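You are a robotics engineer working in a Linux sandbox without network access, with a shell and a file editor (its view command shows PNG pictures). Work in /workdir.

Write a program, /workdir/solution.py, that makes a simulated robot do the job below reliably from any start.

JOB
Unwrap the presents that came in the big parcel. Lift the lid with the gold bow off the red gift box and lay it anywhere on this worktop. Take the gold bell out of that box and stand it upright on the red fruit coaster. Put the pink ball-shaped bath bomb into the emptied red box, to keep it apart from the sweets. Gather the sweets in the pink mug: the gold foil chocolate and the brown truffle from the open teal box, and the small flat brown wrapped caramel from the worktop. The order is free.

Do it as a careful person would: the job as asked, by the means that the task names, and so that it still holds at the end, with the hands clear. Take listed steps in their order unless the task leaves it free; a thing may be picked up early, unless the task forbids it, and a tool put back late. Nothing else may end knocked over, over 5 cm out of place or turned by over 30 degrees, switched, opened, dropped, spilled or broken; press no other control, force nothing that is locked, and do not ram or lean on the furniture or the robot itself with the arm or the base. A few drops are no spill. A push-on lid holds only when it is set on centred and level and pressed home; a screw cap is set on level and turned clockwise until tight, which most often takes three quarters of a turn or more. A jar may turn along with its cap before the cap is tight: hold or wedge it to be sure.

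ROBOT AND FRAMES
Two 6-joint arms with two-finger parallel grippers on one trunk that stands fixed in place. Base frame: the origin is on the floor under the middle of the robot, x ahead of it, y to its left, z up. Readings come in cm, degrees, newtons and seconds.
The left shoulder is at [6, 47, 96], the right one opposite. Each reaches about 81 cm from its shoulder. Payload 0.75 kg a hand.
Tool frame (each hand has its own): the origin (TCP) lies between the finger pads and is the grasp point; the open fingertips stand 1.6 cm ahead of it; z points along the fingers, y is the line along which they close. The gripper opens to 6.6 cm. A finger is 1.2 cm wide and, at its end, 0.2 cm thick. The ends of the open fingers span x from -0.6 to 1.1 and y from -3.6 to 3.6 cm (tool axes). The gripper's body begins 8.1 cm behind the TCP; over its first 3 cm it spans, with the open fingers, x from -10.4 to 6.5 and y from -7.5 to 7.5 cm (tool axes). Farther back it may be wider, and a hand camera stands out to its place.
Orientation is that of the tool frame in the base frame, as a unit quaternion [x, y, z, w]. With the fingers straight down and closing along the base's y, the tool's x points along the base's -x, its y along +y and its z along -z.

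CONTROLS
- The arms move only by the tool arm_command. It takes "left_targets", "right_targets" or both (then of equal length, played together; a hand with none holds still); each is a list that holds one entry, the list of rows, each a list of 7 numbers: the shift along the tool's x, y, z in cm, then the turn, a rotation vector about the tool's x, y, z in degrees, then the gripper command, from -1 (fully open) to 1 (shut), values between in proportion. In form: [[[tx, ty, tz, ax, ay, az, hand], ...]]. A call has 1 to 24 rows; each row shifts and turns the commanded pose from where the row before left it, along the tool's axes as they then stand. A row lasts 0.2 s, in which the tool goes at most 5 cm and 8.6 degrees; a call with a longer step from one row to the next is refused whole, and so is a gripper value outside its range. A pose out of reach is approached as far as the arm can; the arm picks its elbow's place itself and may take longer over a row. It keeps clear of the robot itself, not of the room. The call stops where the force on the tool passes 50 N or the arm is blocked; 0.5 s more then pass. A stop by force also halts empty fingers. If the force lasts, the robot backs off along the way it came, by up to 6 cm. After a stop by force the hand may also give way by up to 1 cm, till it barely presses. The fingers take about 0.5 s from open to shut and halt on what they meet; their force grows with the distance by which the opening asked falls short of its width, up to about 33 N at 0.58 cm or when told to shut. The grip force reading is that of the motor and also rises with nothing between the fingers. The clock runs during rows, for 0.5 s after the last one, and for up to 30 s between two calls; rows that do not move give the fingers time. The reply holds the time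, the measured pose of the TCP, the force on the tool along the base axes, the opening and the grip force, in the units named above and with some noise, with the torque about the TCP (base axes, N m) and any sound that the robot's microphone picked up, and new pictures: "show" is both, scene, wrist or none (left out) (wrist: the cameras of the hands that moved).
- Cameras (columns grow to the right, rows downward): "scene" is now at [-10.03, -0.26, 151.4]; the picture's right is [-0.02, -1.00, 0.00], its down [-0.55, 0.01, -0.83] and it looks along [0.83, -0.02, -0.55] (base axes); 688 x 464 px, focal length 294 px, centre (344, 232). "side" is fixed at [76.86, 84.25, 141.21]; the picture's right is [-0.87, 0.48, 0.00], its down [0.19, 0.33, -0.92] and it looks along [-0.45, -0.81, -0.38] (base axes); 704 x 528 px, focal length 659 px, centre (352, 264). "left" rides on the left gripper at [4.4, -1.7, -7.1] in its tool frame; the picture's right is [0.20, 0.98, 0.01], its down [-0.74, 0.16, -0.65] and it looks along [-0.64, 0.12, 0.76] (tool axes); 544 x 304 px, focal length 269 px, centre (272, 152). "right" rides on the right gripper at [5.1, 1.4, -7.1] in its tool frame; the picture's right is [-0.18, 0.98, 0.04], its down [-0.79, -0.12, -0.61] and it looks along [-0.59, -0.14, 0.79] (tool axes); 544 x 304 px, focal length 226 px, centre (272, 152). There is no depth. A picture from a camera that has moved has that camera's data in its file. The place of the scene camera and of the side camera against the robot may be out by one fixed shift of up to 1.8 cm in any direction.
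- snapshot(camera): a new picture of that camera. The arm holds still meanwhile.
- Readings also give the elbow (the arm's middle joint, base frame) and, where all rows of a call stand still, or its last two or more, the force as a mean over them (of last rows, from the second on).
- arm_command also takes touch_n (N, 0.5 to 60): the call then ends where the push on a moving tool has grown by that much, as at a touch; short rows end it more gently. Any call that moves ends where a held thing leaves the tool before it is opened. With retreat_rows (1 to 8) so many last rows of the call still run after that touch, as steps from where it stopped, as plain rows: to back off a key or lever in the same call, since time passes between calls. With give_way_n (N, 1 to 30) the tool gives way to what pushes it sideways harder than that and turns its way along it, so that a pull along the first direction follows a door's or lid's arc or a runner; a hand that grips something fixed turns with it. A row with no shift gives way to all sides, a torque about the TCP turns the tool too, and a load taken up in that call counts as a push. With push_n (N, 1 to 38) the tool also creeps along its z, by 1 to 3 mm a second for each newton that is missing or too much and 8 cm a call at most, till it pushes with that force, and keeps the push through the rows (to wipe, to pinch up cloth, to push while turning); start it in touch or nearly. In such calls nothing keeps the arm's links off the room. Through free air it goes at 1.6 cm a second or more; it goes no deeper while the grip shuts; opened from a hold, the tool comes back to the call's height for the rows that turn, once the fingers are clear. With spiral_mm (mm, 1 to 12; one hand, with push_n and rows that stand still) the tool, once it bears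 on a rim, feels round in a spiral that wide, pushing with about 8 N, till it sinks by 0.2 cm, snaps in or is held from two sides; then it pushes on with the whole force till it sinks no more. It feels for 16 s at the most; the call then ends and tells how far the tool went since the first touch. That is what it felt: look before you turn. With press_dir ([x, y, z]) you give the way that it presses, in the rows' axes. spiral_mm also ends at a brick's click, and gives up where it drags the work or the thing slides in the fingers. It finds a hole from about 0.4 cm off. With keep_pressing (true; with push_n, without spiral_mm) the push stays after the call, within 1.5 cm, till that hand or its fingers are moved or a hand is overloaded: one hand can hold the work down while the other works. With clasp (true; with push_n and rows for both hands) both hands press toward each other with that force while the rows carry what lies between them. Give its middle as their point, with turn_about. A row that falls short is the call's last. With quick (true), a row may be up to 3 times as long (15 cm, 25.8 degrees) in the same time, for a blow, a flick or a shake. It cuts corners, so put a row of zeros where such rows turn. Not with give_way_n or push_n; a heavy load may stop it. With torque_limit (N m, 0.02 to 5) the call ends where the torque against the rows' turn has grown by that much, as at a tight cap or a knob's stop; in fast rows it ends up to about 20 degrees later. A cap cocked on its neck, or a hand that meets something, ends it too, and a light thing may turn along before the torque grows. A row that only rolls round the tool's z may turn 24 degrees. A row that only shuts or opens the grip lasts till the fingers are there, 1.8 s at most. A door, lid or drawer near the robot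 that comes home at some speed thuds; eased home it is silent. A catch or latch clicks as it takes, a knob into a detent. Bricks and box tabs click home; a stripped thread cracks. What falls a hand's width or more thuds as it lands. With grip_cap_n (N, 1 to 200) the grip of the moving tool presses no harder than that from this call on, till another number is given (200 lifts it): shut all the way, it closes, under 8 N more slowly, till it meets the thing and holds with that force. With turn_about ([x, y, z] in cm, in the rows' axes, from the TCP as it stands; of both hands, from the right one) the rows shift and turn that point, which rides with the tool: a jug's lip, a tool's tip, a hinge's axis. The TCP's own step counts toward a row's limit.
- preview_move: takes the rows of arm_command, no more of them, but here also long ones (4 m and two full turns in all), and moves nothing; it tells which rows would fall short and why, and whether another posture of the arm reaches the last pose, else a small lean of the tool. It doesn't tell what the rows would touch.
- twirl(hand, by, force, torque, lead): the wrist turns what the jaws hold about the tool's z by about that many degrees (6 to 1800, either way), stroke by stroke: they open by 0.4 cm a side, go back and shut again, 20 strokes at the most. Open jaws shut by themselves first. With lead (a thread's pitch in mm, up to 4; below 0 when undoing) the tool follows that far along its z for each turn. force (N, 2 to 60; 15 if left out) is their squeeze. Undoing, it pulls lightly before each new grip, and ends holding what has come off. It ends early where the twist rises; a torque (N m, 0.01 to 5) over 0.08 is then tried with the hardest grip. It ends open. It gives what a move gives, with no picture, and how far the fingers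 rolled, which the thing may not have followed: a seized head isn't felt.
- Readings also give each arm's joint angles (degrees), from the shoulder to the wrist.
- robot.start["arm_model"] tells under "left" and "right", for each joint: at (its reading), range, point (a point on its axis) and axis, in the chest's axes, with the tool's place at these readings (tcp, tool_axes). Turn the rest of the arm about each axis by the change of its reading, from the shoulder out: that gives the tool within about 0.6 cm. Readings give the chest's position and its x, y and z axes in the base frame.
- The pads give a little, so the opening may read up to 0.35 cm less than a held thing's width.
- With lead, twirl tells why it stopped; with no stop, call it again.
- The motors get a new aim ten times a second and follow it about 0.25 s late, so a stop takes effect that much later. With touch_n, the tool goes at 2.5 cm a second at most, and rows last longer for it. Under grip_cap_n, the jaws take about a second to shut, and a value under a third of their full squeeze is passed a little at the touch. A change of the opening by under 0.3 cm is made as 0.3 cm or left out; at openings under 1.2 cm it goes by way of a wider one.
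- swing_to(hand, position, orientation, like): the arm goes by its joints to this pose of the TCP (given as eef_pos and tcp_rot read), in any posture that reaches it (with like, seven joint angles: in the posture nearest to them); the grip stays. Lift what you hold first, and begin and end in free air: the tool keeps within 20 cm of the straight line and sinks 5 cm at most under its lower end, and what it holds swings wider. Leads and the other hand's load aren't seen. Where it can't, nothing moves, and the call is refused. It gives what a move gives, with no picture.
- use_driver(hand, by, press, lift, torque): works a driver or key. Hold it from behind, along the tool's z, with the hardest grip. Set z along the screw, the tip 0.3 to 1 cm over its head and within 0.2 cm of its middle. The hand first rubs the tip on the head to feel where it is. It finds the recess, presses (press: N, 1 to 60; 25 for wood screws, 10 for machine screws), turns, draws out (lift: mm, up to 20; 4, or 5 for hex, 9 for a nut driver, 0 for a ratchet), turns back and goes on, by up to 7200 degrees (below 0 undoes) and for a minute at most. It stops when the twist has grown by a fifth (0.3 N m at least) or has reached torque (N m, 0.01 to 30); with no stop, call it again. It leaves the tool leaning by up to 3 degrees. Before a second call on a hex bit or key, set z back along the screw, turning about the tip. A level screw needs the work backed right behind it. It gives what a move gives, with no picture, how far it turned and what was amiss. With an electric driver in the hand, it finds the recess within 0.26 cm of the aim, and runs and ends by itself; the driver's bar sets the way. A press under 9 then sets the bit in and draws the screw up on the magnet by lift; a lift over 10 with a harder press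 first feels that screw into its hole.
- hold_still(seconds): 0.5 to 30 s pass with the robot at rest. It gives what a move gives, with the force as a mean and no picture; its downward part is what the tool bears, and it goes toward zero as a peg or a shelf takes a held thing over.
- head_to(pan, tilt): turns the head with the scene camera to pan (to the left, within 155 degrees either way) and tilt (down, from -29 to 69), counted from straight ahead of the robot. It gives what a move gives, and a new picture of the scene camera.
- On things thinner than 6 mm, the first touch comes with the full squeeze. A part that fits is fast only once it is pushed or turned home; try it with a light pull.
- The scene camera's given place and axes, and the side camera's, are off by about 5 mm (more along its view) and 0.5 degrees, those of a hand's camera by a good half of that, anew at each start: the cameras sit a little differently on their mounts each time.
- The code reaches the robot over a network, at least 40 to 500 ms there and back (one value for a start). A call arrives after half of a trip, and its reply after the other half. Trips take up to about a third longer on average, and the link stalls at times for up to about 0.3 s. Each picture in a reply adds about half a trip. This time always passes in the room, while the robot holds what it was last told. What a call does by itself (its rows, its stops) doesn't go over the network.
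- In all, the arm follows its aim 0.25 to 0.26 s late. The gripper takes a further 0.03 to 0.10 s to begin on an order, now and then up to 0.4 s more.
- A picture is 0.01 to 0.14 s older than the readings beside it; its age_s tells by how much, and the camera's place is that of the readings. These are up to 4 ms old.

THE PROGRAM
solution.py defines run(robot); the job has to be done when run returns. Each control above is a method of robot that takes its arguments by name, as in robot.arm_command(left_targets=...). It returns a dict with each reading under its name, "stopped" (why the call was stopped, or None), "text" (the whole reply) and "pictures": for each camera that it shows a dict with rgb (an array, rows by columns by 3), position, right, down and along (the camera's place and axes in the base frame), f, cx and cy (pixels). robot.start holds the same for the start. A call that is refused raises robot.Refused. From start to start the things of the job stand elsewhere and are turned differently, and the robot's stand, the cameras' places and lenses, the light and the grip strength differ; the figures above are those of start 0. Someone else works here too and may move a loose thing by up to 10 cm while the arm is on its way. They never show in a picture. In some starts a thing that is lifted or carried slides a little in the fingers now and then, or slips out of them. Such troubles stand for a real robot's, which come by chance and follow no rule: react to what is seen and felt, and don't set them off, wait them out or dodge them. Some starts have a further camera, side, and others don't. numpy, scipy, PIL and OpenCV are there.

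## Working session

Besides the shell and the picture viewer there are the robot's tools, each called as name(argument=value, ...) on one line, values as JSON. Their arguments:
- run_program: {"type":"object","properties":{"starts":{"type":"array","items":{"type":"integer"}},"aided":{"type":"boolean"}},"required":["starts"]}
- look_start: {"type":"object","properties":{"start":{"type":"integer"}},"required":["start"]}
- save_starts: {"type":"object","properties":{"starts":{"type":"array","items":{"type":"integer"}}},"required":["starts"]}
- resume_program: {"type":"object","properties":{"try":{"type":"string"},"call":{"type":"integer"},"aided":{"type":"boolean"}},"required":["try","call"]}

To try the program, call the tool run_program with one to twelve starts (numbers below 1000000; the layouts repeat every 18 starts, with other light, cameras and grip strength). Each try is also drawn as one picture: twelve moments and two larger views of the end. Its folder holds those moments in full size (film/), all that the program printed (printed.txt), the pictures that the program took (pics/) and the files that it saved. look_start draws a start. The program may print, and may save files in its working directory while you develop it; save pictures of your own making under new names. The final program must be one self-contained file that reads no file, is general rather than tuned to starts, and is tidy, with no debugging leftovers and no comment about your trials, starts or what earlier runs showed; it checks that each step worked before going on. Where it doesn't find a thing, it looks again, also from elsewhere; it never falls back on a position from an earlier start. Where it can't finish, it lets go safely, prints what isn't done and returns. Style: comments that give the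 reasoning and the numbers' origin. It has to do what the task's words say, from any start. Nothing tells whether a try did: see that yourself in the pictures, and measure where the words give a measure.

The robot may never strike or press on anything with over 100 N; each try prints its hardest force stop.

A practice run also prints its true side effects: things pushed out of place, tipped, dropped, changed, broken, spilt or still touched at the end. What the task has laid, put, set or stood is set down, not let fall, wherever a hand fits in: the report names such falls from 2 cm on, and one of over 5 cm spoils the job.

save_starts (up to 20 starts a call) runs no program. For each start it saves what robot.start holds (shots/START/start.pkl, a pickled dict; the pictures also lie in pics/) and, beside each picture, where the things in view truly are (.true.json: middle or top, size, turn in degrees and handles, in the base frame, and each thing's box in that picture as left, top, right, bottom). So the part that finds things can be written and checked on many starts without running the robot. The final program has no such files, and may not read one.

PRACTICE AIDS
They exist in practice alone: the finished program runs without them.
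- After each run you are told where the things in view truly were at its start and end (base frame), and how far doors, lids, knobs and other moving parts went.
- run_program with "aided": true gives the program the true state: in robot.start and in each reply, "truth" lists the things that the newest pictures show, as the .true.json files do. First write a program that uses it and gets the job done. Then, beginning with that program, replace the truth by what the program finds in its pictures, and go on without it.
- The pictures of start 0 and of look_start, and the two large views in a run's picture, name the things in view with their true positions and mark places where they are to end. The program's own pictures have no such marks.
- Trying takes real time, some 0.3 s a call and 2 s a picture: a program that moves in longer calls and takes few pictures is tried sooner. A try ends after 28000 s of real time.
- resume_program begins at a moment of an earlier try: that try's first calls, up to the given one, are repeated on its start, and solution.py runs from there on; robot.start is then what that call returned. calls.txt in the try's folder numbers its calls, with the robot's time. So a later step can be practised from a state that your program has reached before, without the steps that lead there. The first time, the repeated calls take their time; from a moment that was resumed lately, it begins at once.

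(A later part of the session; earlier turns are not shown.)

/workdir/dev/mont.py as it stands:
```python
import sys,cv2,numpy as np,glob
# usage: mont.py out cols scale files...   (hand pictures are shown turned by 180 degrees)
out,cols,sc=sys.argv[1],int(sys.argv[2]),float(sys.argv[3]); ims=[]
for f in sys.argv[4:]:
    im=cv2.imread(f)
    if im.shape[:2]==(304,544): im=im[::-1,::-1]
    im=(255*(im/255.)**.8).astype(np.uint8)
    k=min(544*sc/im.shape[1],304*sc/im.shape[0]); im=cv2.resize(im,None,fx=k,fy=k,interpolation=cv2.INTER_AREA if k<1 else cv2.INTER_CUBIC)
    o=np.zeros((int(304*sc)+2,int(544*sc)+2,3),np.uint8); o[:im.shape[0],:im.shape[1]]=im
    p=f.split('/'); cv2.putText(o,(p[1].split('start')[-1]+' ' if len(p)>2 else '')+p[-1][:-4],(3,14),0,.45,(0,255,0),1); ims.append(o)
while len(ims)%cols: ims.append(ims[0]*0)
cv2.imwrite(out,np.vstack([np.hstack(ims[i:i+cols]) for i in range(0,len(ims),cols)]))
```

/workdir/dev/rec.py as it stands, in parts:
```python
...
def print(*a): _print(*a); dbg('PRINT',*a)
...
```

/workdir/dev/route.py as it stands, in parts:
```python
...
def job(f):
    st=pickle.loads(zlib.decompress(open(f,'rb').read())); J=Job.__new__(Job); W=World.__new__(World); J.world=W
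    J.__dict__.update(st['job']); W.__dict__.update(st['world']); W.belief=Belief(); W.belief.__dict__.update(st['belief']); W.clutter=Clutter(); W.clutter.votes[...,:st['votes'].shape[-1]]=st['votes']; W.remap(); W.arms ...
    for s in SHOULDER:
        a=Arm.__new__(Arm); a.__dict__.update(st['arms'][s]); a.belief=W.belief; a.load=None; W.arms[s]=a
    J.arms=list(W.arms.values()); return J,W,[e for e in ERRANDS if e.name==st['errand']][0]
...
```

run_program(starts=[150,151,152,153,154,155,156,157,158,159,160,161])

```text
start 150: the program ran to its end; ended at 673 s after 311 calls; force stops 0; side effects: none; picture: runs/039_start150/film.png
truly, at the start (base frame, cm): box lid middle [47.4, 11.7, 99.6], turned -88.0 degrees; fruit coaster middle [63.5, 21.7, 90.2], turned -87.0 degrees; wrapped caramel middle [41.8, 45.5, 91.0], turned -81.0 degrees; mug middle [52.7, 54.8, 94.8], turned 81.0 degrees; foil chocolate middle [49.2, 33.1, 91.3], turned -92.0 degrees; chocolate truffle middle [49.3, 29.2, 91.5], turned -92.0 degrees; bath bomb middle [41.6, -29.0, 92.7], turned -173.0 degrees; gift box middle [47.4, 11.6, 94.9], turned -88.0 degrees; wooden star middle [35.8, -57.6, 90.9], turned -96.0 degrees; gift box middle [49.2, 31.2, 93.1], turned -92.0 degrees; teaspoon middle [34.7, -72.3, 90.4], turned -96.0 degrees; big parcel middle [68.8, -40.4, 98.5], turned -96.0 degrees
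truly, at the end (base frame, cm): box lid middle [41.7, -12.5, 92.1], turned -88.0 degrees; bell ornament middle [63.8, 21.8, 94.6], turned -29.0 degrees; fruit coaster middle [63.5, 21.7, 90.2], turned -87.0 degrees; wrapped caramel middle [52.6, 52.9, 94.3], turned 160.0 degrees; mug middle [52.7, 54.8, 94.8], turned 81.0 degrees; chocolate truffle middle [54.3, 53.1, 91.9], turned 74.0 degrees; bath bomb middle [47.6, 10.2, 93.4], turned 33.0 degrees; gift box middle [47.4, 11.6, 94.9], turned -89.0 degrees; wooden star middle [35.8, -57.6, 90.9], turned -96.0 degrees; gift box middle [49.2, 31.2, 93.1], turned -92.0 degrees; teaspoon middle [34.7, -72.3, 90.4], turned -96.0 degrees; tumbler middle [62.5, 38.8, 94.6], turned 166.0 degrees; big parcel middle [68.8, -40.4, 98.5], turned -96.0 degrees
truly, parts that move: top kitchen chest drawer slides from 0 (shut) to 585 (open) mm: 0 at the start, 0 to 0 on the way, 0 at the end; second kitchen chest drawer slides from 0 (shut) to 585 (open) mm: 0 at the start, 0 to 0 on the way, 0 at the end

start 151: the program ran to its end; ended at 538 s after 289 calls; force stops 0; side effects: none; picture: runs/039_start151/film.png
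truly, at the start (base frame, cm): box lid middle [42.4, 4.6, 100.5], turned -94.0 degrees; fruit coaster middle [66.2, 14.8, 91.1], turned 160.0 degrees; wrapped caramel middle [41.6, 36.2, 91.9], turned -107.0 degrees; mug middle [46.7, 45.4, 95.7], turned 82.0 degrees; foil chocolate middle [43.2, 24.4, 92.2], turned -98.0 degrees; chocolate truffle middle [42.9, 20.4, 92.4], turned -98.0 degrees; bath bomb middle [28.6, -28.1, 94.0], turned -112.0 degrees; gift box middle [42.4, 4.6, 95.8], turned -94.0 degrees; gift box middle [43.1, 22.4, 94.0], turned -98.0 degrees; wooden star middle [32.1, -66.7, 91.7], turned 85.0 degrees; lid middle [64.5, 31.7, 114.0], turned -134.0 degrees; big parcel middle [64.0, -48.8, 99.4], turned -95.0 degrees; front packing tape middle [51.9, -17.6, 99.4], turned -95.0 degrees; juice carton middle [64.5, 31.7, 102.6], turned -134.0 degrees; marker pen middle [59.5, 1.6, 91.8], turned -105.0 degrees; teaspoon middle [30.5, -81.3, 91.3], turned -95.0 degrees
truly, at the end (base frame, cm): box lid middle [38.0, -13.9, 93.0], turned -97.0 degrees; bell ornament middle [65.5, 14.7, 95.5], turned -10.0 degrees; fruit coaster middle [66.2, 14.8, 91.1], turned 160.0 degrees; wrapped caramel middle [46.6, 43.5, 95.2], turned 156.0 degrees; mug middle [46.7, 45.4, 95.7], turned 82.0 degrees; chocolate truffle middle [48.3, 43.6, 92.7], turned 126.0 degrees; bath bomb middle [42.7, 5.9, 94.4], turned -111.0 degrees; gift box middle [42.4, 4.6, 95.8], turned -94.0 degrees; lid middle [38.3, 63.9, 101.3], turned 17.0 degrees; peanut butter jar middle [38.3, 63.9, 96.4], turned 17.0 degrees; wooden star middle [32.1, -66.7, 91.7], turned 85.0 degrees; lid middle [64.5, 31.7, 114.0], turned -134.0 degrees; gift box middle [42.8, 22.5, 94.0],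 turned -98.0 degrees; big parcel middle [64.0, -48.8, 99.4], turned -95.0 degrees; mug middle [62.7, 45.3, 95.8], turned -115.0 degrees; juice carton middle [64.5, 31.7, 102.6], turned -134.0 degrees
truly, parts that move: top kitchen chest drawer slides from 0 (shut) to 585 (open) mm: 0 at the start, 0 to 0 on the way, 0 at the end; second kitchen chest drawer slides from 0 (shut) to 585 (open) mm: 0 at the start, 0 to 0 on the way, 0 at the end
caramel: the caramel is no longer where it was

start 152: the program ran to its end; ended at 630 s after 320 calls; force stops 0; side effects: none; picture: runs/039_start152/film.png
truly, at the start (base frame, cm): box lid middle [48.1, 13.1, 100.0], turned -89.0 degrees; fruit coaster middle [67.1, 35.2, 90.6], turned -5.0 degrees; wrapped caramel middle [33.4, 42.3, 91.4], turned 168.0 degrees; mug middle [43.1, 51.3, 95.2], turned 92.0 degrees; foil chocolate middle [42.7, 32.1, 91.7], turned -74.0 degrees; chocolate truffle middle [44.0, 28.3, 91.9], turned -74.0 degrees; bath bomb middle [47.3, -23.5, 93.5], turned -9.0 degrees; gift box middle [48.1, 13.0, 95.3], turned -89.0 degrees; gift box middle [43.4, 30.2, 93.5], turned -74.0 degrees; tumbler middle [51.4, -46.6, 95.0], turned -94.0 degrees; wooden star middle [51.2, -57.0, 91.2], turned -84.0 degrees; teaspoon middle [52.6, -71.7, 90.8], turned -83.0 degrees
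truly, at the end (base frame, cm): box lid middle [46.4, -9.0, 92.5], turned -77.0 degrees; bell ornament middle [67.2, 35.3, 94.9], turned 2.0 degrees; fruit coaster middle [67.1, 35.2, 90.6], turned -5.0 degrees; wrapped caramel middle [42.8, 49.8, 96.0], turned -47.0 degrees; mug middle [43.1, 51.3, 95.2], turned 92.0 degrees; bath bomb middle [49.2, 13.1, 93.9], turned -102.0 degrees; gift box middle [48.1, 13.0, 95.3], turned -89.0 degrees; tumbler middle [51.4, -46.6, 95.0], turned -94.0 degrees; gift box middle [43.4, 30.2, 93.5], turned -74.0 degrees; wooden star middle [51.2, -57.0, 91.2], turned -84.0 degrees; mug middle [58.9, 58.9, 95.3], turned -104.0 degrees
truly, parts that move: top kitchen chest drawer slides from 0 (shut) to 585 (open) mm: 0 at the start, 0 to 0 on the way, 0 at the end; second kitchen chest drawer slides from 0 (shut) to 585 (open) mm: 0 at the start, 0 to 0 on the way, 0 at the end

start 153: the program ran to its end; ended at 603 s after 305 calls; force stops 0; side effects: none; picture: runs/039_start153/film.png
truly, at the start (base frame, cm): box lid middle [41.4, 8.3, 99.9], turned -80.0 degrees; fruit coaster middle [61.4, 18.8, 90.5], turned -126.0 degrees; wrapped caramel middle [34.6, 55.9, 91.2], turned 178.0 degrees; mug middle [54.1, 33.2, 95.0], turned 2.0 degrees; foil chocolate middle [38.9, 29.5, 91.6], turned -77.0 degrees; chocolate truffle middle [40.0, 25.6, 91.8], turned -77.0 degrees; bath bomb middle [29.0, -30.4, 93.3], turned 84.0 degrees; gift box middle [41.4, 8.3, 95.1], turned -80.0 degrees; gift box middle [39.4, 27.5, 93.4], turned -77.0 degrees; wooden star middle [35.0, -62.4, 91.1], turned -91.0 degrees; big parcel middle [66.2, -42.2, 98.8], turned -91.0 degrees; marker pen middle [57.8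, 7.8, 91.2], turned -101.0 degrees; teaspoon middle [35.2, -77.2, 90.7], turned -90.0 degrees; front packing tape middle [51.7, -12.0, 98.8], turned -91.0 degrees
truly, at the end (base frame, cm): box lid middle [38.1, 46.1, 92.4], turned -88.0 degrees; bell ornament middle [60.7, 19.0, 94.8], turned -111.0 degrees; fruit coaster middle [61.4, 18.8, 90.5], turned -126.0 degrees; wrapped caramel middle [51.9, 33.1, 94.3], turned -10.0 degrees; mug middle [54.1, 33.2, 95.0], turned 2.0 degrees; bath bomb middle [42.8, 7.8, 93.7], turned -139.0 degrees; gift box middle [41.6, 8.2, 95.1], turned -80.0 degrees; wooden star middle [35.0, -62.4, 91.1], turned -91.0 degrees; gift box middle [39.4, 27.5, 93.4], turned -77.0 degrees; mug middle [57.6, 51.6, 95.2], turned -111.0 degrees; dish soap bottle middle [31.2, 79.2, 100.9], turned -81.0 degrees; big parcel middle [66.2, -42.2, 98.8], turned -91.0 degrees
truly, parts that move: top kitchen chest drawer slides from 0 (shut) to 585 (open) mm: 0 at the start, 0 to 0 on the way, 0 at the end; second kitchen chest drawer slides from 0 (shut) to 585 (open) mm: 0 at the start, 0 to 0 on the way, 0 at the end

start 154: the program ran to its end; ended at 529 s after 305 calls; force stops 0; side effects: none; picture: runs/039_start154/film.png
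truly, at the start (base frame, cm): 
truly, at the end (base frame, cm): 
truly, parts that move: top kitchen chest drawer slides from 0 (shut) to 585 (open) mm: 0 at the start, 0 to 0 on the way, 0 at the end; second kitchen chest drawer slides from 0 (shut) to 585 (open) mm: 0 at the start, 0 to 0 on the way, 0 at the end

start 155: the program ran to its end; ended at 514 s after 276 calls; force stops 0; side effects: none; picture: runs/039_start155/film.png
truly, at the start (base frame, cm): box lid middle [42.3, 9.8, 99.9], turned -101.0 degrees; fruit coaster middle [60.0, 19.8, 90.4], turned -97.0 degrees; wrapped caramel middle [43.1, 50.9, 91.2], turned -168.0 degrees; mug middle [49.7, 34.5, 95.0], turned -94.0 degrees; foil chocolate middle [39.9, 29.1, 91.5], turned -90.0 degrees; chocolate truffle middle [40.2, 25.1, 91.8], turned -90.0 degrees; bath bomb middle [35.3, -21.7, 93.3], turned 78.0 degrees; gift box middle [42.3, 9.8, 95.1], turned -101.0 degrees; gift box middle [40.0, 27.1, 93.4], turned -90.0 degrees; wooden star middle [37.5, -61.2, 91.1], turned -90.0 degrees; marker pen middle [58.7, 9.3, 91.1], turned -100.0 degrees; teaspoon middle [37.2, -75.9, 90.6], turned -90.0 degrees; big parcel middle [67.7, -40.6, 98.7], turned -90.0 degrees; front packing tape middle [52.8, -10.5, 98.8], turned -90.0 degrees
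truly, at the end (base frame, cm): box lid middle [39.0, 46.2, 92.4], turned -110.0 degrees; bell ornament middle [60.1, 19.9, 94.8], turned -111.0 degrees; fruit coaster middle [60.0, 19.8, 90.4], turned -97.0 degrees; wrapped caramel middle [57.0, 35.4, 94.3], turned -119.0 degrees; mug middle [56.9, 33.4, 95.0], turned -93.0 degrees; bath bomb middle [41.7, 8.7, 93.8], turned 89.0 degrees; gift box middle [42.3, 9.8, 95.1], turned -101.0 degrees; tumbler middle [33.7, 63.9, 94.8], turned -98.0 degrees; wooden star middle [37.5, -61.2, 91.1], turned -90.0 degrees; gift box middle [40.0, 27.1, 93.4], turned -90.0 degrees; mug middle [57.9, 53.1, 95.2], turned -110.0 degrees; big parcel middle [67.7, -40.6, 98.7], turned -90.0 degrees; teaspoon middle [37.2, -75.9, 90.6], turned -90.0 degrees
truly, parts that move: top kitchen chest drawer slides from 0 (shut) to 585 (open) mm: 0 at the start, 0 to 0 on the way, 0 at the end; second kitchen chest drawer slides from 0 (shut) to 585 (open) mm: 0 at the start, 0 to 0 on the way, 0 at the end

start 156: the program ran to its end; ended at 530 s after 305 calls; force stops 0; side effects: sugar bag tipped; sugar bag was pushed out of place; picture: runs/039_start156/film.png
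truly, at the start (base frame, cm): box lid middle [49.9, 18.2, 101.1], turned -86.0 degrees; fruit coaster middle [63.6, 29.2, 91.7], turned -81.0 degrees; wrapped caramel middle [56.8, 56.7, 92.5], turned -137.0 degrees; mug middle [63.5, 40.5, 96.3], turned -26.0 degrees; foil chocolate middle [48.8, 38.1, 92.8], turned -97.0 degrees; chocolate truffle middle [48.7, 34.1, 93.0], turned -97.0 degrees; bath bomb middle [35.5, -23.5, 94.4], turned -92.0 degrees; gift box middle [49.9, 18.2, 96.4], turned -86.0 degrees; wooden star middle [41.3, -51.8, 92.3], turned -94.0 degrees; gift box middle [48.8, 36.1, 94.6], turned -97.0 degrees; teaspoon middle [40.1, -66.4, 91.9], turned -93.0 degrees; box lid middle [38.9, -83.7, 93.6], turned -94.0 degrees
truly, at the end (base frame, cm): box lid middle [48.5, 54.6, 93.6], turned -10.0 degrees; bell ornament middle [63.3, 29.4, 96.0], turned -98.0 degrees; fruit coaster middle [63.6, 29.2, 91.7], turned -81.0 degrees; wrapped caramel middle [61.6, 41.2, 95.8], turned 41.0 degrees; mug middle [63.5, 40.5, 96.3], turned -26.0 degrees; chocolate truffle middle [63.3, 40.7, 93.3], turned 178.0 degrees; bath bomb middle [50.4, 17.7, 94.8], turned 36.0 degrees; gift box middle [49.9, 18.2, 96.4], turned -86.0 degrees; wooden star middle [41.3, -51.8, 92.3], turned -94.0 degrees; gift box middle [48.8, 36.1, 94.6], turned -97.0 degrees; teaspoon middle [40.1, -66.4, 91.9], turned -93.0 degrees; bag of sugar middle [49.8, 70.3, 94.6], turned -148.0 degrees
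truly, parts that move: top kitchen chest drawer slides from 0 (shut) to 585 (open) mm: 0 at the start, 0 to 0 on the way, 0 at the end; second kitchen chest drawer slides from 0 (shut) to 585 (open) mm: 0 at the start, 0 to 0 on the way, 0 at the end
caramel: the caramel is no longer where it was

start 157: the program ran to its end; ended at 594 s after 331 calls; force stops 0; side effects: none; picture: runs/039_start157/film.png
truly, at the start (base frame, cm): 
truly, at the end (base frame, cm): 
truly, parts that move: top kitchen chest drawer slides from 0 (shut) to 585 (open) mm: 0 at the start, 0 to 0 on the way, 0 at the end
caramel: the caramel is no longer where it was

start 158: the program ran to its end; ended at 545 s after 313 calls; force stops 0; side effects: none; picture: runs/039_start158/film.png
truly, at the start (base frame, cm): box lid middle [40.9, 9.3, 99.6], turned -91.0 degrees; fruit coaster middle [56.7, 17.2, 90.2], turned 74.0 degrees; wrapped caramel middle [33.4, 44.4, 91.0], turned 61.0 degrees; mug middle [52.7, 29.8, 94.8], turned -48.0 degrees; foil chocolate middle [39.7, 29.8, 91.3], turned -103.0 degrees; chocolate truffle middle [39.1, 25.9, 91.5], turned -103.0 degrees; bath bomb middle [42.2, -25.1, 92.9], turned -39.0 degrees; gift box middle [40.9, 9.3, 94.9], turned -91.0 degrees; wooden star middle [38.7, -60.5, 90.8], turned -76.0 degrees; gift box middle [39.4, 27.9, 93.1], turned -103.0 degrees; big parcel middle [64.5, -42.8, 98.5], turned -92.0 degrees; lid middle [47.3, 54.3, 113.1], turned 50.0 degrees; marker pen middle [57.4, 7.4, 90.9], turned -103.0 degrees; teaspoon middle [32.6, -76.9, 90.4], turned -92.0 degrees; juice carton middle [47.3, 54.3, 101.7], turned 50.0 degrees; front packing tape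 middle [50.8, -12.2, 98.5], turned -92.0 degrees
truly, at the end (base frame, cm): box lid middle [36.4, -12.5, 92.1], turned -75.0 degrees; bell ornament middle [56.6, 17.5, 94.6], turned -130.0 degrees; fruit coaster middle [56.7, 17.2, 90.2], turned 74.0 degrees; wrapped caramel middle [51.0, 31.2, 94.1], turned -27.0 degrees; mug middle [52.7, 29.8, 94.8], turned -48.0 degrees; chocolate truffle middle [53.3, 31.1, 91.8], turned 178.0 degrees; bath bomb middle [41.6, 12.5, 93.5], turned -18.0 degrees; gift box middle [41.2, 9.3, 94.9], turned -92.0 degrees; lid middle [47.3, 54.3, 113.1], turned 50.0 degrees; juice carton middle [47.3, 54.3, 101.7], turned 50.0 degrees; tumbler middle [32.8, 66.2, 94.7], turned 90.0 degrees; wooden star middle [38.7, -60.5, 90.8], turned -76.0 degrees; gift box middle [39.4, 27.9, 93.1], turned -103.0 degrees; mug middle [58.4, 51.2, 94.9], turned -112.0 degrees; big parcel middle [64.5, -42.8, 98.5], turned -92.0 degrees
truly, parts that move: top kitchen chest drawer slides from 0 (shut) to 585 (open) mm: 0 at the start, 0 to 0 on the way, 0 at the end; second kitchen chest drawer slides from 0 (shut) to 585 (open) mm: 0 at the start, 0 to 0 on the way, 0 at the end

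start 159: the program ran to its end; ended at 1017 s after 505 calls; force stops 0; side effects: sink cup tipped; sink cup was pushed out of place; sink cup was dropped, not set down; picture: runs/039_start159/film.png
truly, at the start (base frame, cm): box lid middle [52.3, 4.9, 100.5], turned -85.0 degrees; fruit coaster middle [64.7, 18.8, 91.0], turned -99.0 degrees; wrapped caramel middle [50.4, 39.2, 91.8], turned 91.0 degrees; mug middle [69.2, 32.4, 95.6], turned -77.0 degrees; foil chocolate middle [52.4, 25.3, 92.1], turned -95.0 degrees; chocolate truffle middle [52.3, 21.3, 92.4], turned -95.0 degrees; bath bomb middle [45.4, -36.3, 93.6], turned -137.0 degrees; gift box middle [52.3, 4.9, 95.7], turned -85.0 degrees; wooden star middle [43.1, -65.1, 91.6], turned -94.0 degrees; gift box middle [52.4, 23.3, 94.0], turned -95.0 degrees
truly, at the end (base frame, cm): box lid middle [49.9, 40.1, 93.0], turned -90.0 degrees; bell ornament middle [64.6, 18.7, 95.4], turned -98.0 degrees; fruit coaster middle [64.7, 18.8, 91.0], turned -99.0 degrees; wrapped caramel middle [63.4, 41.6, 91.8], turned 172.0 degrees; mug middle [69.2, 31.8, 95.6], turned -78.0 degrees; chocolate truffle middle [69.5, 34.4, 92.8], turned -22.0 degrees; bath bomb middle [53.9, 3.2, 94.0], turned 84.0 degrees; gift box middle [52.4, 4.9, 95.7], turned -85.0 degrees; wooden star middle [43.1, -65.1, 91.6], turned -94.0 degrees; gift box middle [52.4, 23.3, 94.0], turned -95.0 degrees
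truly, parts that move: top kitchen chest drawer slides from 0 (shut) to 585 (open) mm: 0 at the start, 0 to 0 on the way, 0 at the end; second kitchen chest drawer slides from 0 (shut) to 585 (open) mm: 0 at the start, 0 to 0 on the way, 0 at the end
caramel: stopped in row 20 (left hand): the held thing left the tool; the commanded pose is now the measured one
caramel: the fingers were held up short of the caramel
caramel: the fingers were held up short of the caramel
caramel: the fingers were held up short of the caramel
caramel: the fingers were held up short of the caramel
caramel: the fingers were held up short of the caramel
caramel: the fingers were held up short of the caramel
caramel: the fingers were held up short of the caramel
caramel: the fingers were held up short of the caramel
caramel: the fingers were held up short of the caramel
caramel: the fingers were held up short of the caramel
caramel: the fingers were held up short of the caramel
caramel: the fingers were held up short of the caramel
caramel: the fingers were held up short of the caramel
Not done: bringing the caramel to the mug.

start 160: the program ran to its end; ended at 530 s after 274 calls; force stops 0; side effects: none; picture: runs/039_start160/film.png
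truly, at the start (base frame, cm): box lid middle [38.8, 3.6, 101.1], turned -105.0 degrees; fruit coaster middle [52.9, 16.0, 91.7], turned -71.0 degrees; wrapped caramel middle [36.9, 44.9, 92.4], turned 140.0 degrees; mug middle [54.7, 30.5, 96.2], turned -112.0 degrees; foil chocolate middle [37.8, 22.7, 92.8], turned -98.0 degrees; chocolate truffle middle [37.5, 18.8, 93.0], turned -98.0 degrees; bath bomb middle [45.2, -28.7, 94.1], turned -118.0 degrees; gift box middle [38.8, 3.6, 96.3], turned -105.0 degrees; gift box middle [37.6, 20.7, 94.6], turned -98.0 degrees; wooden star middle [35.5, -67.7, 92.3], turned -90.0 degrees; big parcel middle [65.7, -47.0, 100.0], turned -90.0 degrees; front packing tape middle [50.8, -17.0, 100.0], turned -90.0 degrees; marker pen middle [56.7, 2.8, 92.4], turned -100.0 degrees; lid middle [68.5, 26.4, 103.5], turned -4.0 degrees
truly, at the end (base frame, cm): box lid middle [34.2, -15.4, 93.6], turned -96.0 degrees; bell ornament middle [53.0, 16.2, 96.0], turned -122.0 degrees; fruit coaster middle [52.9, 16.0, 91.7], turned -71.0 degrees; wrapped caramel middle [55.0, 32.3, 95.5], turned -41.0 degrees; mug middle [54.7, 30.5, 96.2], turned -112.0 degrees; chocolate truffle middle [57.4, 31.3, 93.5], turned -167.0 degrees; bath bomb middle [37.6, 2.9, 94.5], turned -50.0 degrees; gift box middle [38.8, 3.6, 96.3], turned -105.0 degrees; mug middle [55.9, 46.6, 96.4], turned -110.0 degrees; wooden star middle [35.5, -67.7, 92.3], turned -90.0 degrees; gift box middle [37.6, 20.7, 94.6], turned -98.0 degrees; big parcel middle [65.7, -47.0, 100.0], turned -90.0 degrees; front packing tape middle [50.8, -17.0, 100.0], turned -90.0 degrees
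truly, parts that move: top kitchen chest drawer slides from 0 (shut) to 585 (open) mm: 0 at the start, 0 to 0 on the way, 0 at the end; second kitchen chest drawer slides from 0 (shut) to 585 (open) mm: 0 at the start, 0 to 0 on the way, 0 at the end

start 161: the program ran to its end; ended at 533 s after 301 calls; force stops 0; side effects: none; picture: runs/039_start161/film.png
truly, at the start (base frame, cm): box lid middle [43.6, 8.4, 100.9], turned -102.0 degrees; fruit coaster middle [66.2, 24.5, 91.5], turned 61.0 degrees; wrapped caramel middle [40.6, 35.1, 92.3], turned -84.0 degrees; mug middle [54.6, 36.9, 96.1], turned -63.0 degrees; foil chocolate middle [40.6, 27.2, 92.6], turned -97.0 degrees; chocolate truffle middle [40.4, 23.2, 92.8], turned -97.0 degrees; bath bomb middle [32.6, -25.5, 94.2], turned 135.0 degrees; gift box middle [43.5, 8.4, 96.2], turned -102.0 degrees; lid middle [47.9, -53.3, 103.3], turned -175.0 degrees; cocoa tin middle [47.9, -53.3, 97.6], turned -175.0 degrees; gift box middle [40.5, 25.2, 94.4], turned -97.0 degrees; wooden star middle [41.0, -62.9, 92.2], turned -88.0 degrees; teaspoon middle [41.2, -77.6, 91.7], turned -88.0 degrees; marker pen middle [59.7, 8.3, 92.2], turned -98.0 degrees; big parcel middle [70.5, -41.2, 99.8], turned -88.0 degrees
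truly, at the end (base frame, cm): box lid middle [37.3, 46.9, 93.4], turned -88.0 degrees; bell ornament middle [66.3, 24.7, 95.8], turned -10.0 degrees; fruit coaster middle [66.1, 24.6, 91.5], turned 60.0 degrees; wrapped caramel middle [54.0, 38.3, 95.6], turned 157.0 degrees; mug middle [54.6, 36.9, 96.1], turned -63.0 degrees; chocolate truffle middle [54.7, 40.0, 93.1], turned -90.0 degrees; bath bomb middle [44.8, 7.2, 94.6], turned 176.0 degrees; gift box middle [43.5, 8.4, 96.2], turned -102.0 degrees; lid middle [47.9, -53.3, 103.3], turned -175.0 degrees; cocoa tin middle [47.9, -53.3, 97.6], turned -175.0 degrees; wooden star middle [41.0, -62.9, 92.2], turned -88.0 degrees; gift box middle [40.5, 25.2, 94.4], turned -97.0 degrees; mug middle [57.4, 52.1, 96.2], turned -108.0 degrees; big parcel middle [70.5, -41.2, 99.8], turned -88.0 degrees
truly, parts that move: top kitchen chest drawer slides from 0 (shut) to 585 (open) mm: 0 at the start, 0 to 0 on the way, 0 at the end; second kitchen chest drawer slides from 0 (shut) to 585 (open) mm: 0 at the start, 0 to 0 on the way, 0 at the end
```

```bash
cd /workdir; grep -vE 'approach|touch_down' runs/039_start156/out.txt | grep -E 'ERRAND|PLAN|route|PRINT|SOUND|STOP' | cut -c1-200
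```

```text
 28 ERRAND truffle
 33 PLAN sweet_grips left [83.4  3.6 -0.3] cost 4.79 p [48.3 34.9 94.1] q [ -18   19   87    4   74 -102] gift:0.4
 49 PLAN into_mug left [-2.9 17.3 -6.   0.6 -0.4  8.4] cost 8.37 p [ 62.1  41.3 100.8] q [-4 31 57 -6 75 -1] mug:0.7
 49   route True room 9.54 1.55 h 8 10 11 13 13
 65 ERRAND foil chocolate
 70 PLAN sweet_grips left [-96.9   1.1  -1.6] cost 3.08 p [48.3 37.9 93.7] q [-12  18  89  -1  74  86] mug:1.3 gift:1.9 teal box:0.7
 86 PLAN into_mug left [-19.5  11.4   2.7  -0.    0.1   8. ] cost 7.18 p [ 61.7  41.5 100.4] q [-6 35 50  0 84 14] mug:0.7
 86   route True room 10.25 1.76 h 8 10 13 13
102 ERRAND caramel
107 PLAN caramel_grips left [26.3  1.3  0. ] cost 7.48 p [55.5 58.2 93.3] q [ 23  30  74 -27  75  93] clutter:-0.0
109 PRINT caramel: the caramel is no longer where it was
115 PLAN caramel_grips left [32.   1.3  0. ] cost 6.63 p [55.5 58.4 93.3] q [ 25  31  76 -33  75  97] clutter:0.2
131 PLAN into_mug left [131.2 -23.4   2.6  -0.2  -0.2   7.9] cost 6.50 p [ 61.1  41.7 101.2] q [   1   31   57  -20   79 -129] mug:0.8
131   route True room -0.26 3.23 h 3 8 11 10 10 12 13
151 ERRAND lid
154 PLAN lid_grips left [20.   3.2  0.9  0.7] cost 0.39 p [ 48.9  21.6 103.6] q [-24  19  70 -17  79  56] 
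170 PLAN onto_worktop left [ 47.6  54.5 171.5] cost 4.64 p [44.5 54.6 95.7] q [ 14  -2 115  -7  48  20] 
170   route True room 3.97 1.70 h 12 12 13 13 13 13 12 10 6
188 ERRAND bell
193 PLAN bell_grips left [-3.6 20.   0.3] cost 0.60 p [49.9 18.4 99.5] q [-37  22  74  12  67 -37] red box:1.8
209 PLAN onto_coaster left [-9.1  1.4 -0.   0. ] cost 0.58 p [63.3 29.6 99.5] q [-17  37  51   2  72  -5] 
209   route True room 6.71 1.67 h 11 13 13 13 10 6
225 ERRAND bath bomb
231 PLAN bomb_grips right [118.8  15.   -1.6] cost 0.28 p [ 35.2 -23.4  95.1] q [ 31   5 107  16  67 -94] 
247 PLAN onto_worktop right [ 39.4   1.6 -45.7] cost 4.10 p [39.4  1.8 94.9] q [ 55  41  50   3  74 -19] 
247   route True room 8.20 5.00 h 4 5 5 5 5 4
266 PLAN bomb_grips left [-79.2  10.5   3.5] cost 0.23 p [39.6  1.8 95.1] q [-53  36  57  -2  75  27] 
282 PLAN into_red_box left [94.7 -7.5  1.2 -0.1  0.6  0.3] cost 12.40 p [49.4 19.5 95.5] q [ -30   31   66   -7   80 -123] red box:0.1
282   route True room 4.59 3.25 h 4 7 10 13 13 13
```

View /workdir/runs/039_start156/film.png

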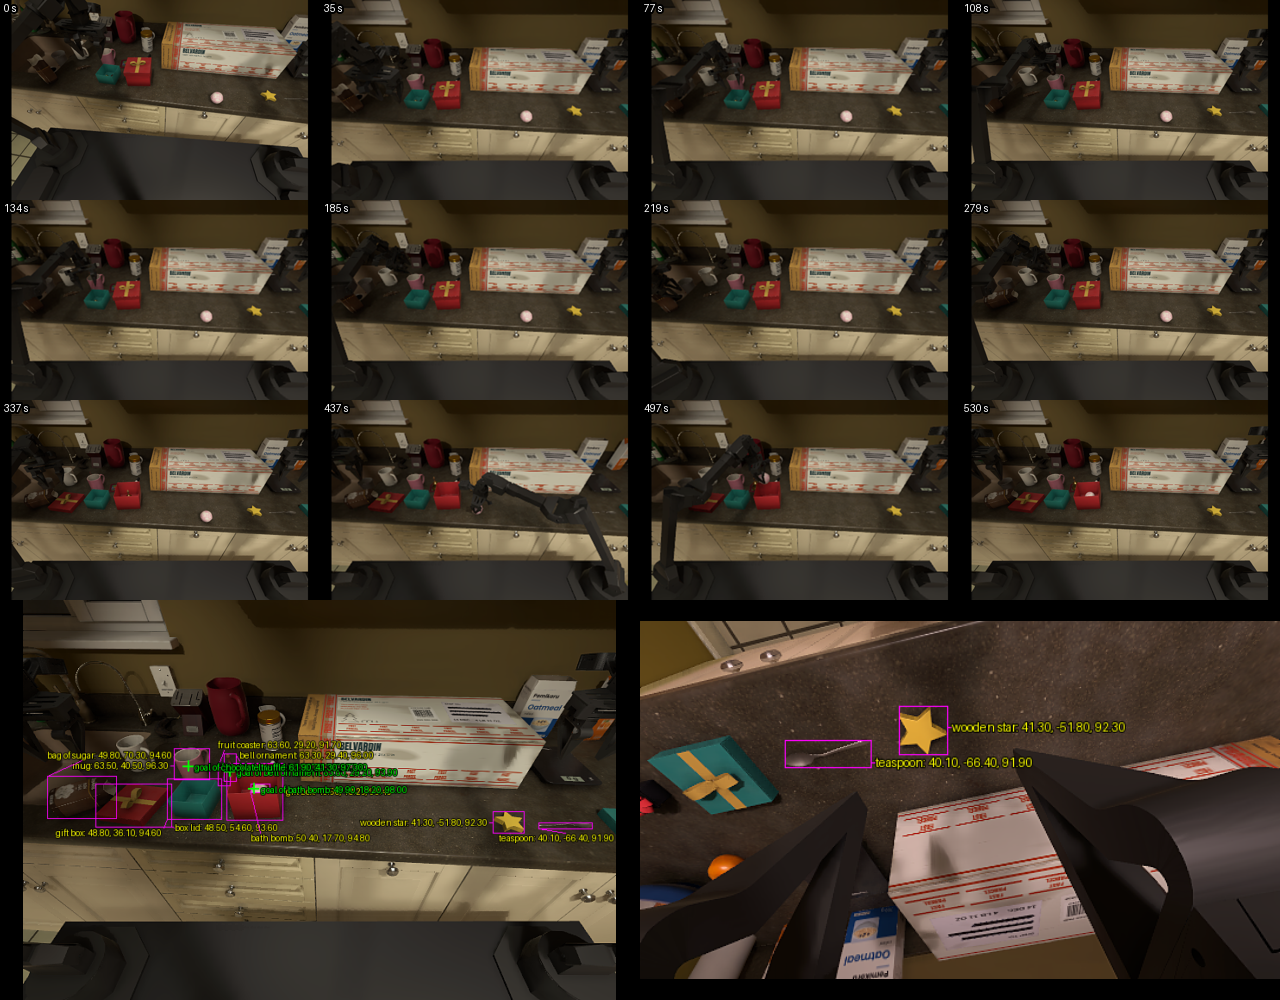

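```bash
cd /workdir && sed -n '/ERRAND caramel/,/ERRAND lid/p' runs/039_start156/out.txt | cut -c1-170; cat dev/route.py; cat dev/clut.py | head -40; grep -h 'PLAN caramel_grips' runs/0{19,20,28,31,39}_*/out.txt | grep clutter | cut -c1-150
```

```text
102 ERRAND caramel
103 view34 s all: GIFT0 TEAL0 MUG0 coas- BATH0 
105 view35 l mug: MUG0 COAS0 CARA0 
107 view36 l cara: MUG0 CARA0 
107 PLAN caramel_grips left [26.3  1.3  0. ] cost 7.48 p [55.5 58.2 93.3] q [ 23  30  74 -27  75  93] clutter:-0.0
109 view37 l cara: MUG0 
109 PRINT caramel: the caramel is no longer where it was
111 view38 s all: GIFT0 TEAL0 MUG0 coas- BATH0 
113 view39 l mug: MUG0 COAS0 CARA0 
115 view40 l cara: MUG0 CARA0 
115 PLAN caramel_grips left [32.   1.3  0. ] cost 6.63 p [55.5 58.4 93.3] q [ 25  31  76 -33  75  97] clutter:0.2
117 view41 l cara:  
121   approach True (1,-3,0)(1,0,-1) off [-1.15  2.11  3.94]
122 view42 l cara: MUG0 CARA0 
124   approach True (-3,6,-2)(2,-1,3) off [-0.64  1.04  1.37]
125 view43 l cara: MUG999,0 cara- 
128   approach True (1,-1,1)(0,0,2)(0,-1,0) off [0.04 0.06 0.03]
130   shut 2.93 4.30
131 PLAN into_mug left [131.2 -23.4   2.6  -0.2  -0.2   7.9] cost 6.50 p [ 61.1  41.7 101.2] q [   1   31   57  -20   79 -129] mug:0.8
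131   route True room -0.26 3.23 h 3 8 11 10 10 12 13
135 view44 s mug: GIFT0 TEAL0 MUG1 coas- BATH0 
142   approach True (0,0,1)(1,0,1)(0,0,1)(0,0,1)(-1,0,-2)(1,1,1)(0,1,-1) off [-0.01 -0.08  0.12]
143 view45 s mug: GIFT0 TEAL0 coas- BATH0 
144   let go 2.87 3.39
149 view46 l mug: MUG0 COAS0 
151 view47 SWEETS [29.56  4.79  6.1 ]
151 ERRAND lid
# offline: plan each errand of recorded states and print the carried route's heights
import sys,zlib,time; sys.path.insert(0,'/workdir/dev')
from load import *
src(globals()); np.set_printoptions(precision=1,suppress=True,linewidth=220)
def job(f):
    st=pickle.loads(zlib.decompress(open(f,'rb').read())); J=Job.__new__(Job); W=World.__new__(World); J.world=W
    J.__dict__.update(st['job']); W.__dict__.update(st['world']); W.belief=Belief(); W.belief.__dict__.update(st['belief']); W.clutter=Clutter(); W.clutter.votes[...,:st['votes'].shape[-1]]=st['votes']; W.remap(); W.arms={}
    for s in SHOULDER:
        a=Arm.__new__(Arm); a.__dict__.update(st['arms'][s]); a.belief=W.belief; a.load=None; W.arms[s]=a
    J.arms=list(W.arms.values()); return J,W,[e for e in ERRANDS if e.name==st['errand']][0]
if __name__=='__main__':
  for f in sorted(sum([glob.glob('/workdir/runs/'+a) for a in sys.argv[1:]],[])):
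    J,W,e=job(f); source='gift' if e.name=='lid' else e.name
    if source not in W.standing:
        if e.name!='bell': continue
        W.put('bell',np.r_[W.at('red box')[:2],.4,0,1,1],.1)
    g=J.choose_grip(e,source); a=g.arm; p,ax=g.pose; a.load=Load(e.name,J.grip_state(source),W.worktop,p,ax); W.standing.discard(source)
    if source=='gift': W.put('red box',W.belief['gift'],.5)
    a.gap=.9*e.widths[1]; q=a.posture(p+UP*(KINDS[g.vessel].high[2]+1.5 if g.vessel else 4),ax); a.motors=q-a.error(q)
    pl,final=J.destination(e,a,a.load,a.gap); p,ax=pl.pose; low=(p+a.load.points@ax.T)[:,2].min()-W.worktop
    rise=KINDS[pl.vessel].high[2]+2-low if pl.vessel else 3
    t=time.time(); r=np.array(plan_route(W,a,a.posture(p+(rise+1.5)*UP,ax))); t=time.time()-t
    P,A,_=forward(a.side,r); h=P[:,2]+(A[:,2]@a.load.points.T).min(1)-W.worktop; s=np.r_[0,np.cumsum(length(np.diff(P,axis=0)))]
    rm=W.clearances(a,r,a.gap,a.load)
    print(f.split('start')[1].split('/')[0],e.name[:4],final,'%.1fs cost %.1f'%(t,g.cost),P[0,:2].round(),P[-1,:2].round(),'room %.1f %.1f'%(rm[0].min(),rm[1:].min()),'h',*np.interp(np.arange(0,s[-1],3),s,h).round().astype(int))
# clutter map after the survey, drawn over the scene view; clut.py run names
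import sys; sys.path.insert(0,'/workdir/dev')
from cd import *
def one(r):
    V,W,vs,t=get(r); W.clutter=Clutter()
    for v in vs:
        W.enter(v); things=v.cover([p for n in W.standing for p in W.parts(n)]); W.clutter.vote(v,v.clear&~grown(things,4),W.worktop)
    W.remap(); v=W.enter(vs[0]); k=2
    im=np.clip(v.rgb[...,::-1].astype(float)**.7*255**.3,0,255).astype(np.uint8); im=cv2.resize(im,None,fx=k,fy=k,interpolation=cv2.INTER_CUBIC)
    for lo,col in((1,(0,200,0)),(5,(0,0,255))):
        m=np.zeros(im.shape[:2],np.uint8)
        for ij in np.argwhere((W.clutter.heights>=lo)&(CELLS[...,0]<72)):
            c=CELLS[tuple(ij)]; a,b=v.project(np.array([[*c,W.worktop],[*c,W.worktop+W.clutter.heights[tuple(ij)]]]))*k
            cv2.line(m,tuple(a.astype(int)),tuple(b.astype(int)),1,7)
        cv2.drawContours(im,cv2.findContours(m,cv2.RETR_EXTERNAL,cv2.CHAIN_APPROX_SIMPLE)[0],-1,col,1)
    x0=int(os.environ.get('X0',60)); im=im[250:570,x0:x0+760].copy(); cv2.putText(im,r,(5,15),0,.5,(0,255,255)); return im
if __name__=='__main__':
    ims=mp.Pool().map(one,sys.argv[1:]); ims+=[ims[0]*0]*(len(ims)%2)
    cv2.imwrite('/tmp/m.png',np.vstack([np.hstack(ims[i:i+2]) for i in range(0,len(ims),2)]))
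118 PLAN caramel_grips left [ -5.    1.3 180. ] cost 4.40 p [51.4 16.8 93.6] q [-35  44  47   5  91  73] clutter:1.2 mug:0.8
106 PLAN caramel_grips left [ 32.6   1.3 180. ] cost 7.67 p [56.9 55.4 93.3] q [  -1   47   48   29  101 -116] clutter:0.2 mug:1.4
136 PLAN caramel_grips left [-31.    1.3 180. ] cost 3.75 p [32.5 46.7 91.9] q [-19 -22 146  38  42 101] clutter:0.9
117 PLAN caramel_grips left [ -5.    1.3 180. ] cost 6.87 p [51.3 16.8 93.6] q [-35  44  47   5  91  71] clutter:0.6 mug:0.7
130 PLAN caramel_grips left [8.5 1.3 0. ] cost 6.97 p [49.8 33.4 92.7] q [-16  18  92  -4  62  24] clutter:0.2 teal box:1.6 mug:1.4
107 PLAN caramel_grips left [26.3  1.3  0. ] cost 7.48 p [55.5 58.2 93.3] q [ 23  30  74 -27  75  93] clutter:-0.0
115 PLAN caramel_grips left [32.   1.3  0. ] cost 6.63 p [55.5 58.4 93.3] q [ 25  31  76 -33  75  97] clutter:0.2
136 PLAN caramel_grips left [-30.    1.3 180. ] cost 13.49 p [63.2 41.2 92.3] q [  4  45  51 -30  80 -94] clutter:-5.3 mug:1.9
150 PLAN caramel_grips left [-25.    1.3 180. ] cost 12.62 p [63.2 43.2 92.4] q [  5  46  47 -25  84 -94] clutter:-4.0
164 PLAN caramel_grips left [-25.    1.3 180. ] cost 12.67 p [63.1 43.4 92.4] q [  5  47  47 -25  85 -93] clutter:-4.0
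178 PLAN caramel_grips left [-27.1   1.3 180. ] cost 12.59 p [63.1 43.5 92.4] q [  6  46  48 -27  84 -92] clutter:-4.0
192 PLAN caramel_grips left [-29.6   1.3 180. ] cost 12.27 p [63.  43.6 92.4] q [  7  46  49 -30  84 -91] clutter:-3.6
206 PLAN caramel_grips left [-29.3   1.3 180. ] cost 11.99 p [63.  43.7 92.4] q [  6  46  49 -29  84 -91] clutter:-3.3
372 PLAN caramel_grips left [-25.    1.3 180. ] cost 13.06 p [63.1 43.2 92.5] q [  5  46  47 -25  85 -93] clutter:-4.0 lid:1.5
387 PLAN caramel_grips left [-25.    1.3 180. ] cost 13.08 p [63.1 43.3 92.5] q [  5  46  47 -25  85 -93] clutter:-4.0 lid:1.5
402 PLAN caramel_grips left [32.4  1.3  0. ] cost 12.91 p [63.2 42.6 92.9] q [  6  46  49 -33  84  90] clutter:-3.8 lid:1.5
424 PLAN caramel_grips left [-28.6   1.3 180. ] cost 12.85 p [63.1 43.5 92.5] q [  6  47  48 -29  84 -91] clutter:-3.6 lid:1.4
446 PLAN caramel_grips left [-29.5   1.3 180. ] cost 12.89 p [63.1 43.4 92.5] q [  6  46  49 -30  84 -91] clutter:-3.6 lid:1.3
467 PLAN caramel_grips left [-25.    1.3 180. ] cost 13.08 p [63.1 43.3 92.5] q [  5  47  47 -25  85 -93] clutter:-4.0 lid:1.5
488 PLAN caramel_grips left [-25.    1.3 180. ] cost 12.95 p [63.1 43.3 92.5] q [  5  47  47 -25  85 -93] clutter:-3.8 lid:1.5
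```

```bash
cd /workdir && d=runs/039_start156; python dev/mont.py /tmp/m.png 3 1 $d/v36.jpg $d/v37.jpg $d/v39.jpg $d/v40.jpg $d/v41.jpg $d/v42.jpg && cat > dev/hmap.py <<'EOF'
# height map of a state: hmap.py state x0 x1 y0 y1
import sys; sys.path.insert(0,'/workdir/dev')
from route import *
J,W,e=job(sys.argv[1]); x0,x1,y0,y1=map(int,sys.argv[2:6])
print('  ',*[f'{y:2}' for y in range(y1,y0,-2)])
for x in range(x1,x0,-2): print(x,*[f'{W.clutter.heights[x-10,y+100]:2}' if W.clutter.heights[x-10,y+100] else ' .' if W.clutter.free[x-10,y+100] else ' ?' for y in range(y1,y0,-2)])
EOF
python dev/hmap.py $d/state_102_cara.pkl 30 72 46 90; python - <<'EOF'
import cv2,numpy as np,glob
fs=sorted(glob.glob('/workdir/runs/039_start156/film/*')); print(fs[:3],len(fs))
ims=[cv2.resize((cv2.imread(f)[40:300,0:260]/255.)**.55*255,None,fx=1.55,fy=1.55).astype(np.uint8) for f in [fs[i] for i in(4,5,6,7)]]
a=np.hstack(ims); m=cv2.imread('/tmp/m.png'); a=np.pad(a,((0,0),(0,m.shape[1]-a.shape[1]),(0,0))); cv2.imwrite('/tmp/m.png',np.vstack([m,a]))
EOF
```

```text
   90 88 86 84 82 80 78 76 74 72 70 68 66 64 62 60 58 56 54 52 50 48
72  .  1  2  ?  3  3  3  1  1  7  9 11 12 13 14 14 11  .  .  .  .  .
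70  .  1  3  3  .  3  4  4  2  3  9 11 12 13 15 15 13  .  .  .  .  .
68  .  .  2  3  .  .  4  5  2  2  . 11 12 14 15 16 16  .  .  .  .  .
66  .  .  .  .  .  .  .  2  2  .  . 11 12 14 16 17 17  .  .  .  .  .
64  .  .  .  .  .  .  .  .  ?  .  . 11 11 13 16 17 17  .  .  .  .  .
62  .  .  .  .  .  .  .  .  .  ?  .  .  . 12 12  .  .  .  .  .  .  .
60  .  .  .  .  .  .  .  .  .  ?  .  .  .  .  .  .  .  .  .  .  .  .
58  .  .  .  .  .  .  .  .  .  ?  .  .  .  .  .  .  ?  ?  ?  .  .  .
56 25 25  3  .  .  .  .  .  .  ?  .  .  .  .  .  ?  ?  ?  .  .  .  .
54 25 25 25 25 25  1  .  .  .  .  .  .  .  .  .  ?  .  .  .  .  .  .
52 25 25 25 25 25 25 25  9  2  .  .  .  .  .  .  .  .  .  .  .  .  .
50 25 25 25 25 25 25 25 25 25  7  .  .  .  .  .  .  .  .  .  .  .  .
48  ?  .  . 25 25 25 25 25 25 25  8  .  .  .  .  .  .  .  .  .  .  .
46  ?  .  .  .  . 25 25 25 25 25 25 10  .  .  .  .  .  .  .  .  .  .
44  ?  ?  .  .  .  . 25 25 25 25 25 25  .  .  .  .  .  .  .  .  .  .
42  .  .  .  .  .  .  .  1 25 25 25 25  .  .  .  .  .  .  .  .  .  .
40  .  .  .  .  .  .  .  .  . 25 25  ?  .  .  .  .  .  .  .  .  .  .
38  ?  ?  ?  .  .  .  .  .  .  .  .  .  .  .  .  .  .  .  .  .  .  .
36  ?  ?  ?  ?  ?  ?  ?  ?  ?  ?  ?  ?  ?  ?  ?  ?  .  .  .  .  .  .
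34  ?  ?  ?  ?  ?  ?  ?  ?  ?  ?  ?  ?  ?  ?  ?  ?  ?  ?  ?  ?  ?  ?
32  ?  ?  ?  ?  ?  ?  ?  ?  ?  ?  ?  ?  ?  ?  ?  ?  ?  ?  ?  ?  ?  ?
['/workdir/runs/039_start156/film/00_0s.png', '/workdir/runs/039_start156/film/01_35s.png', '/workdir/runs/039_start156/film/02_77s.png'] 12
```

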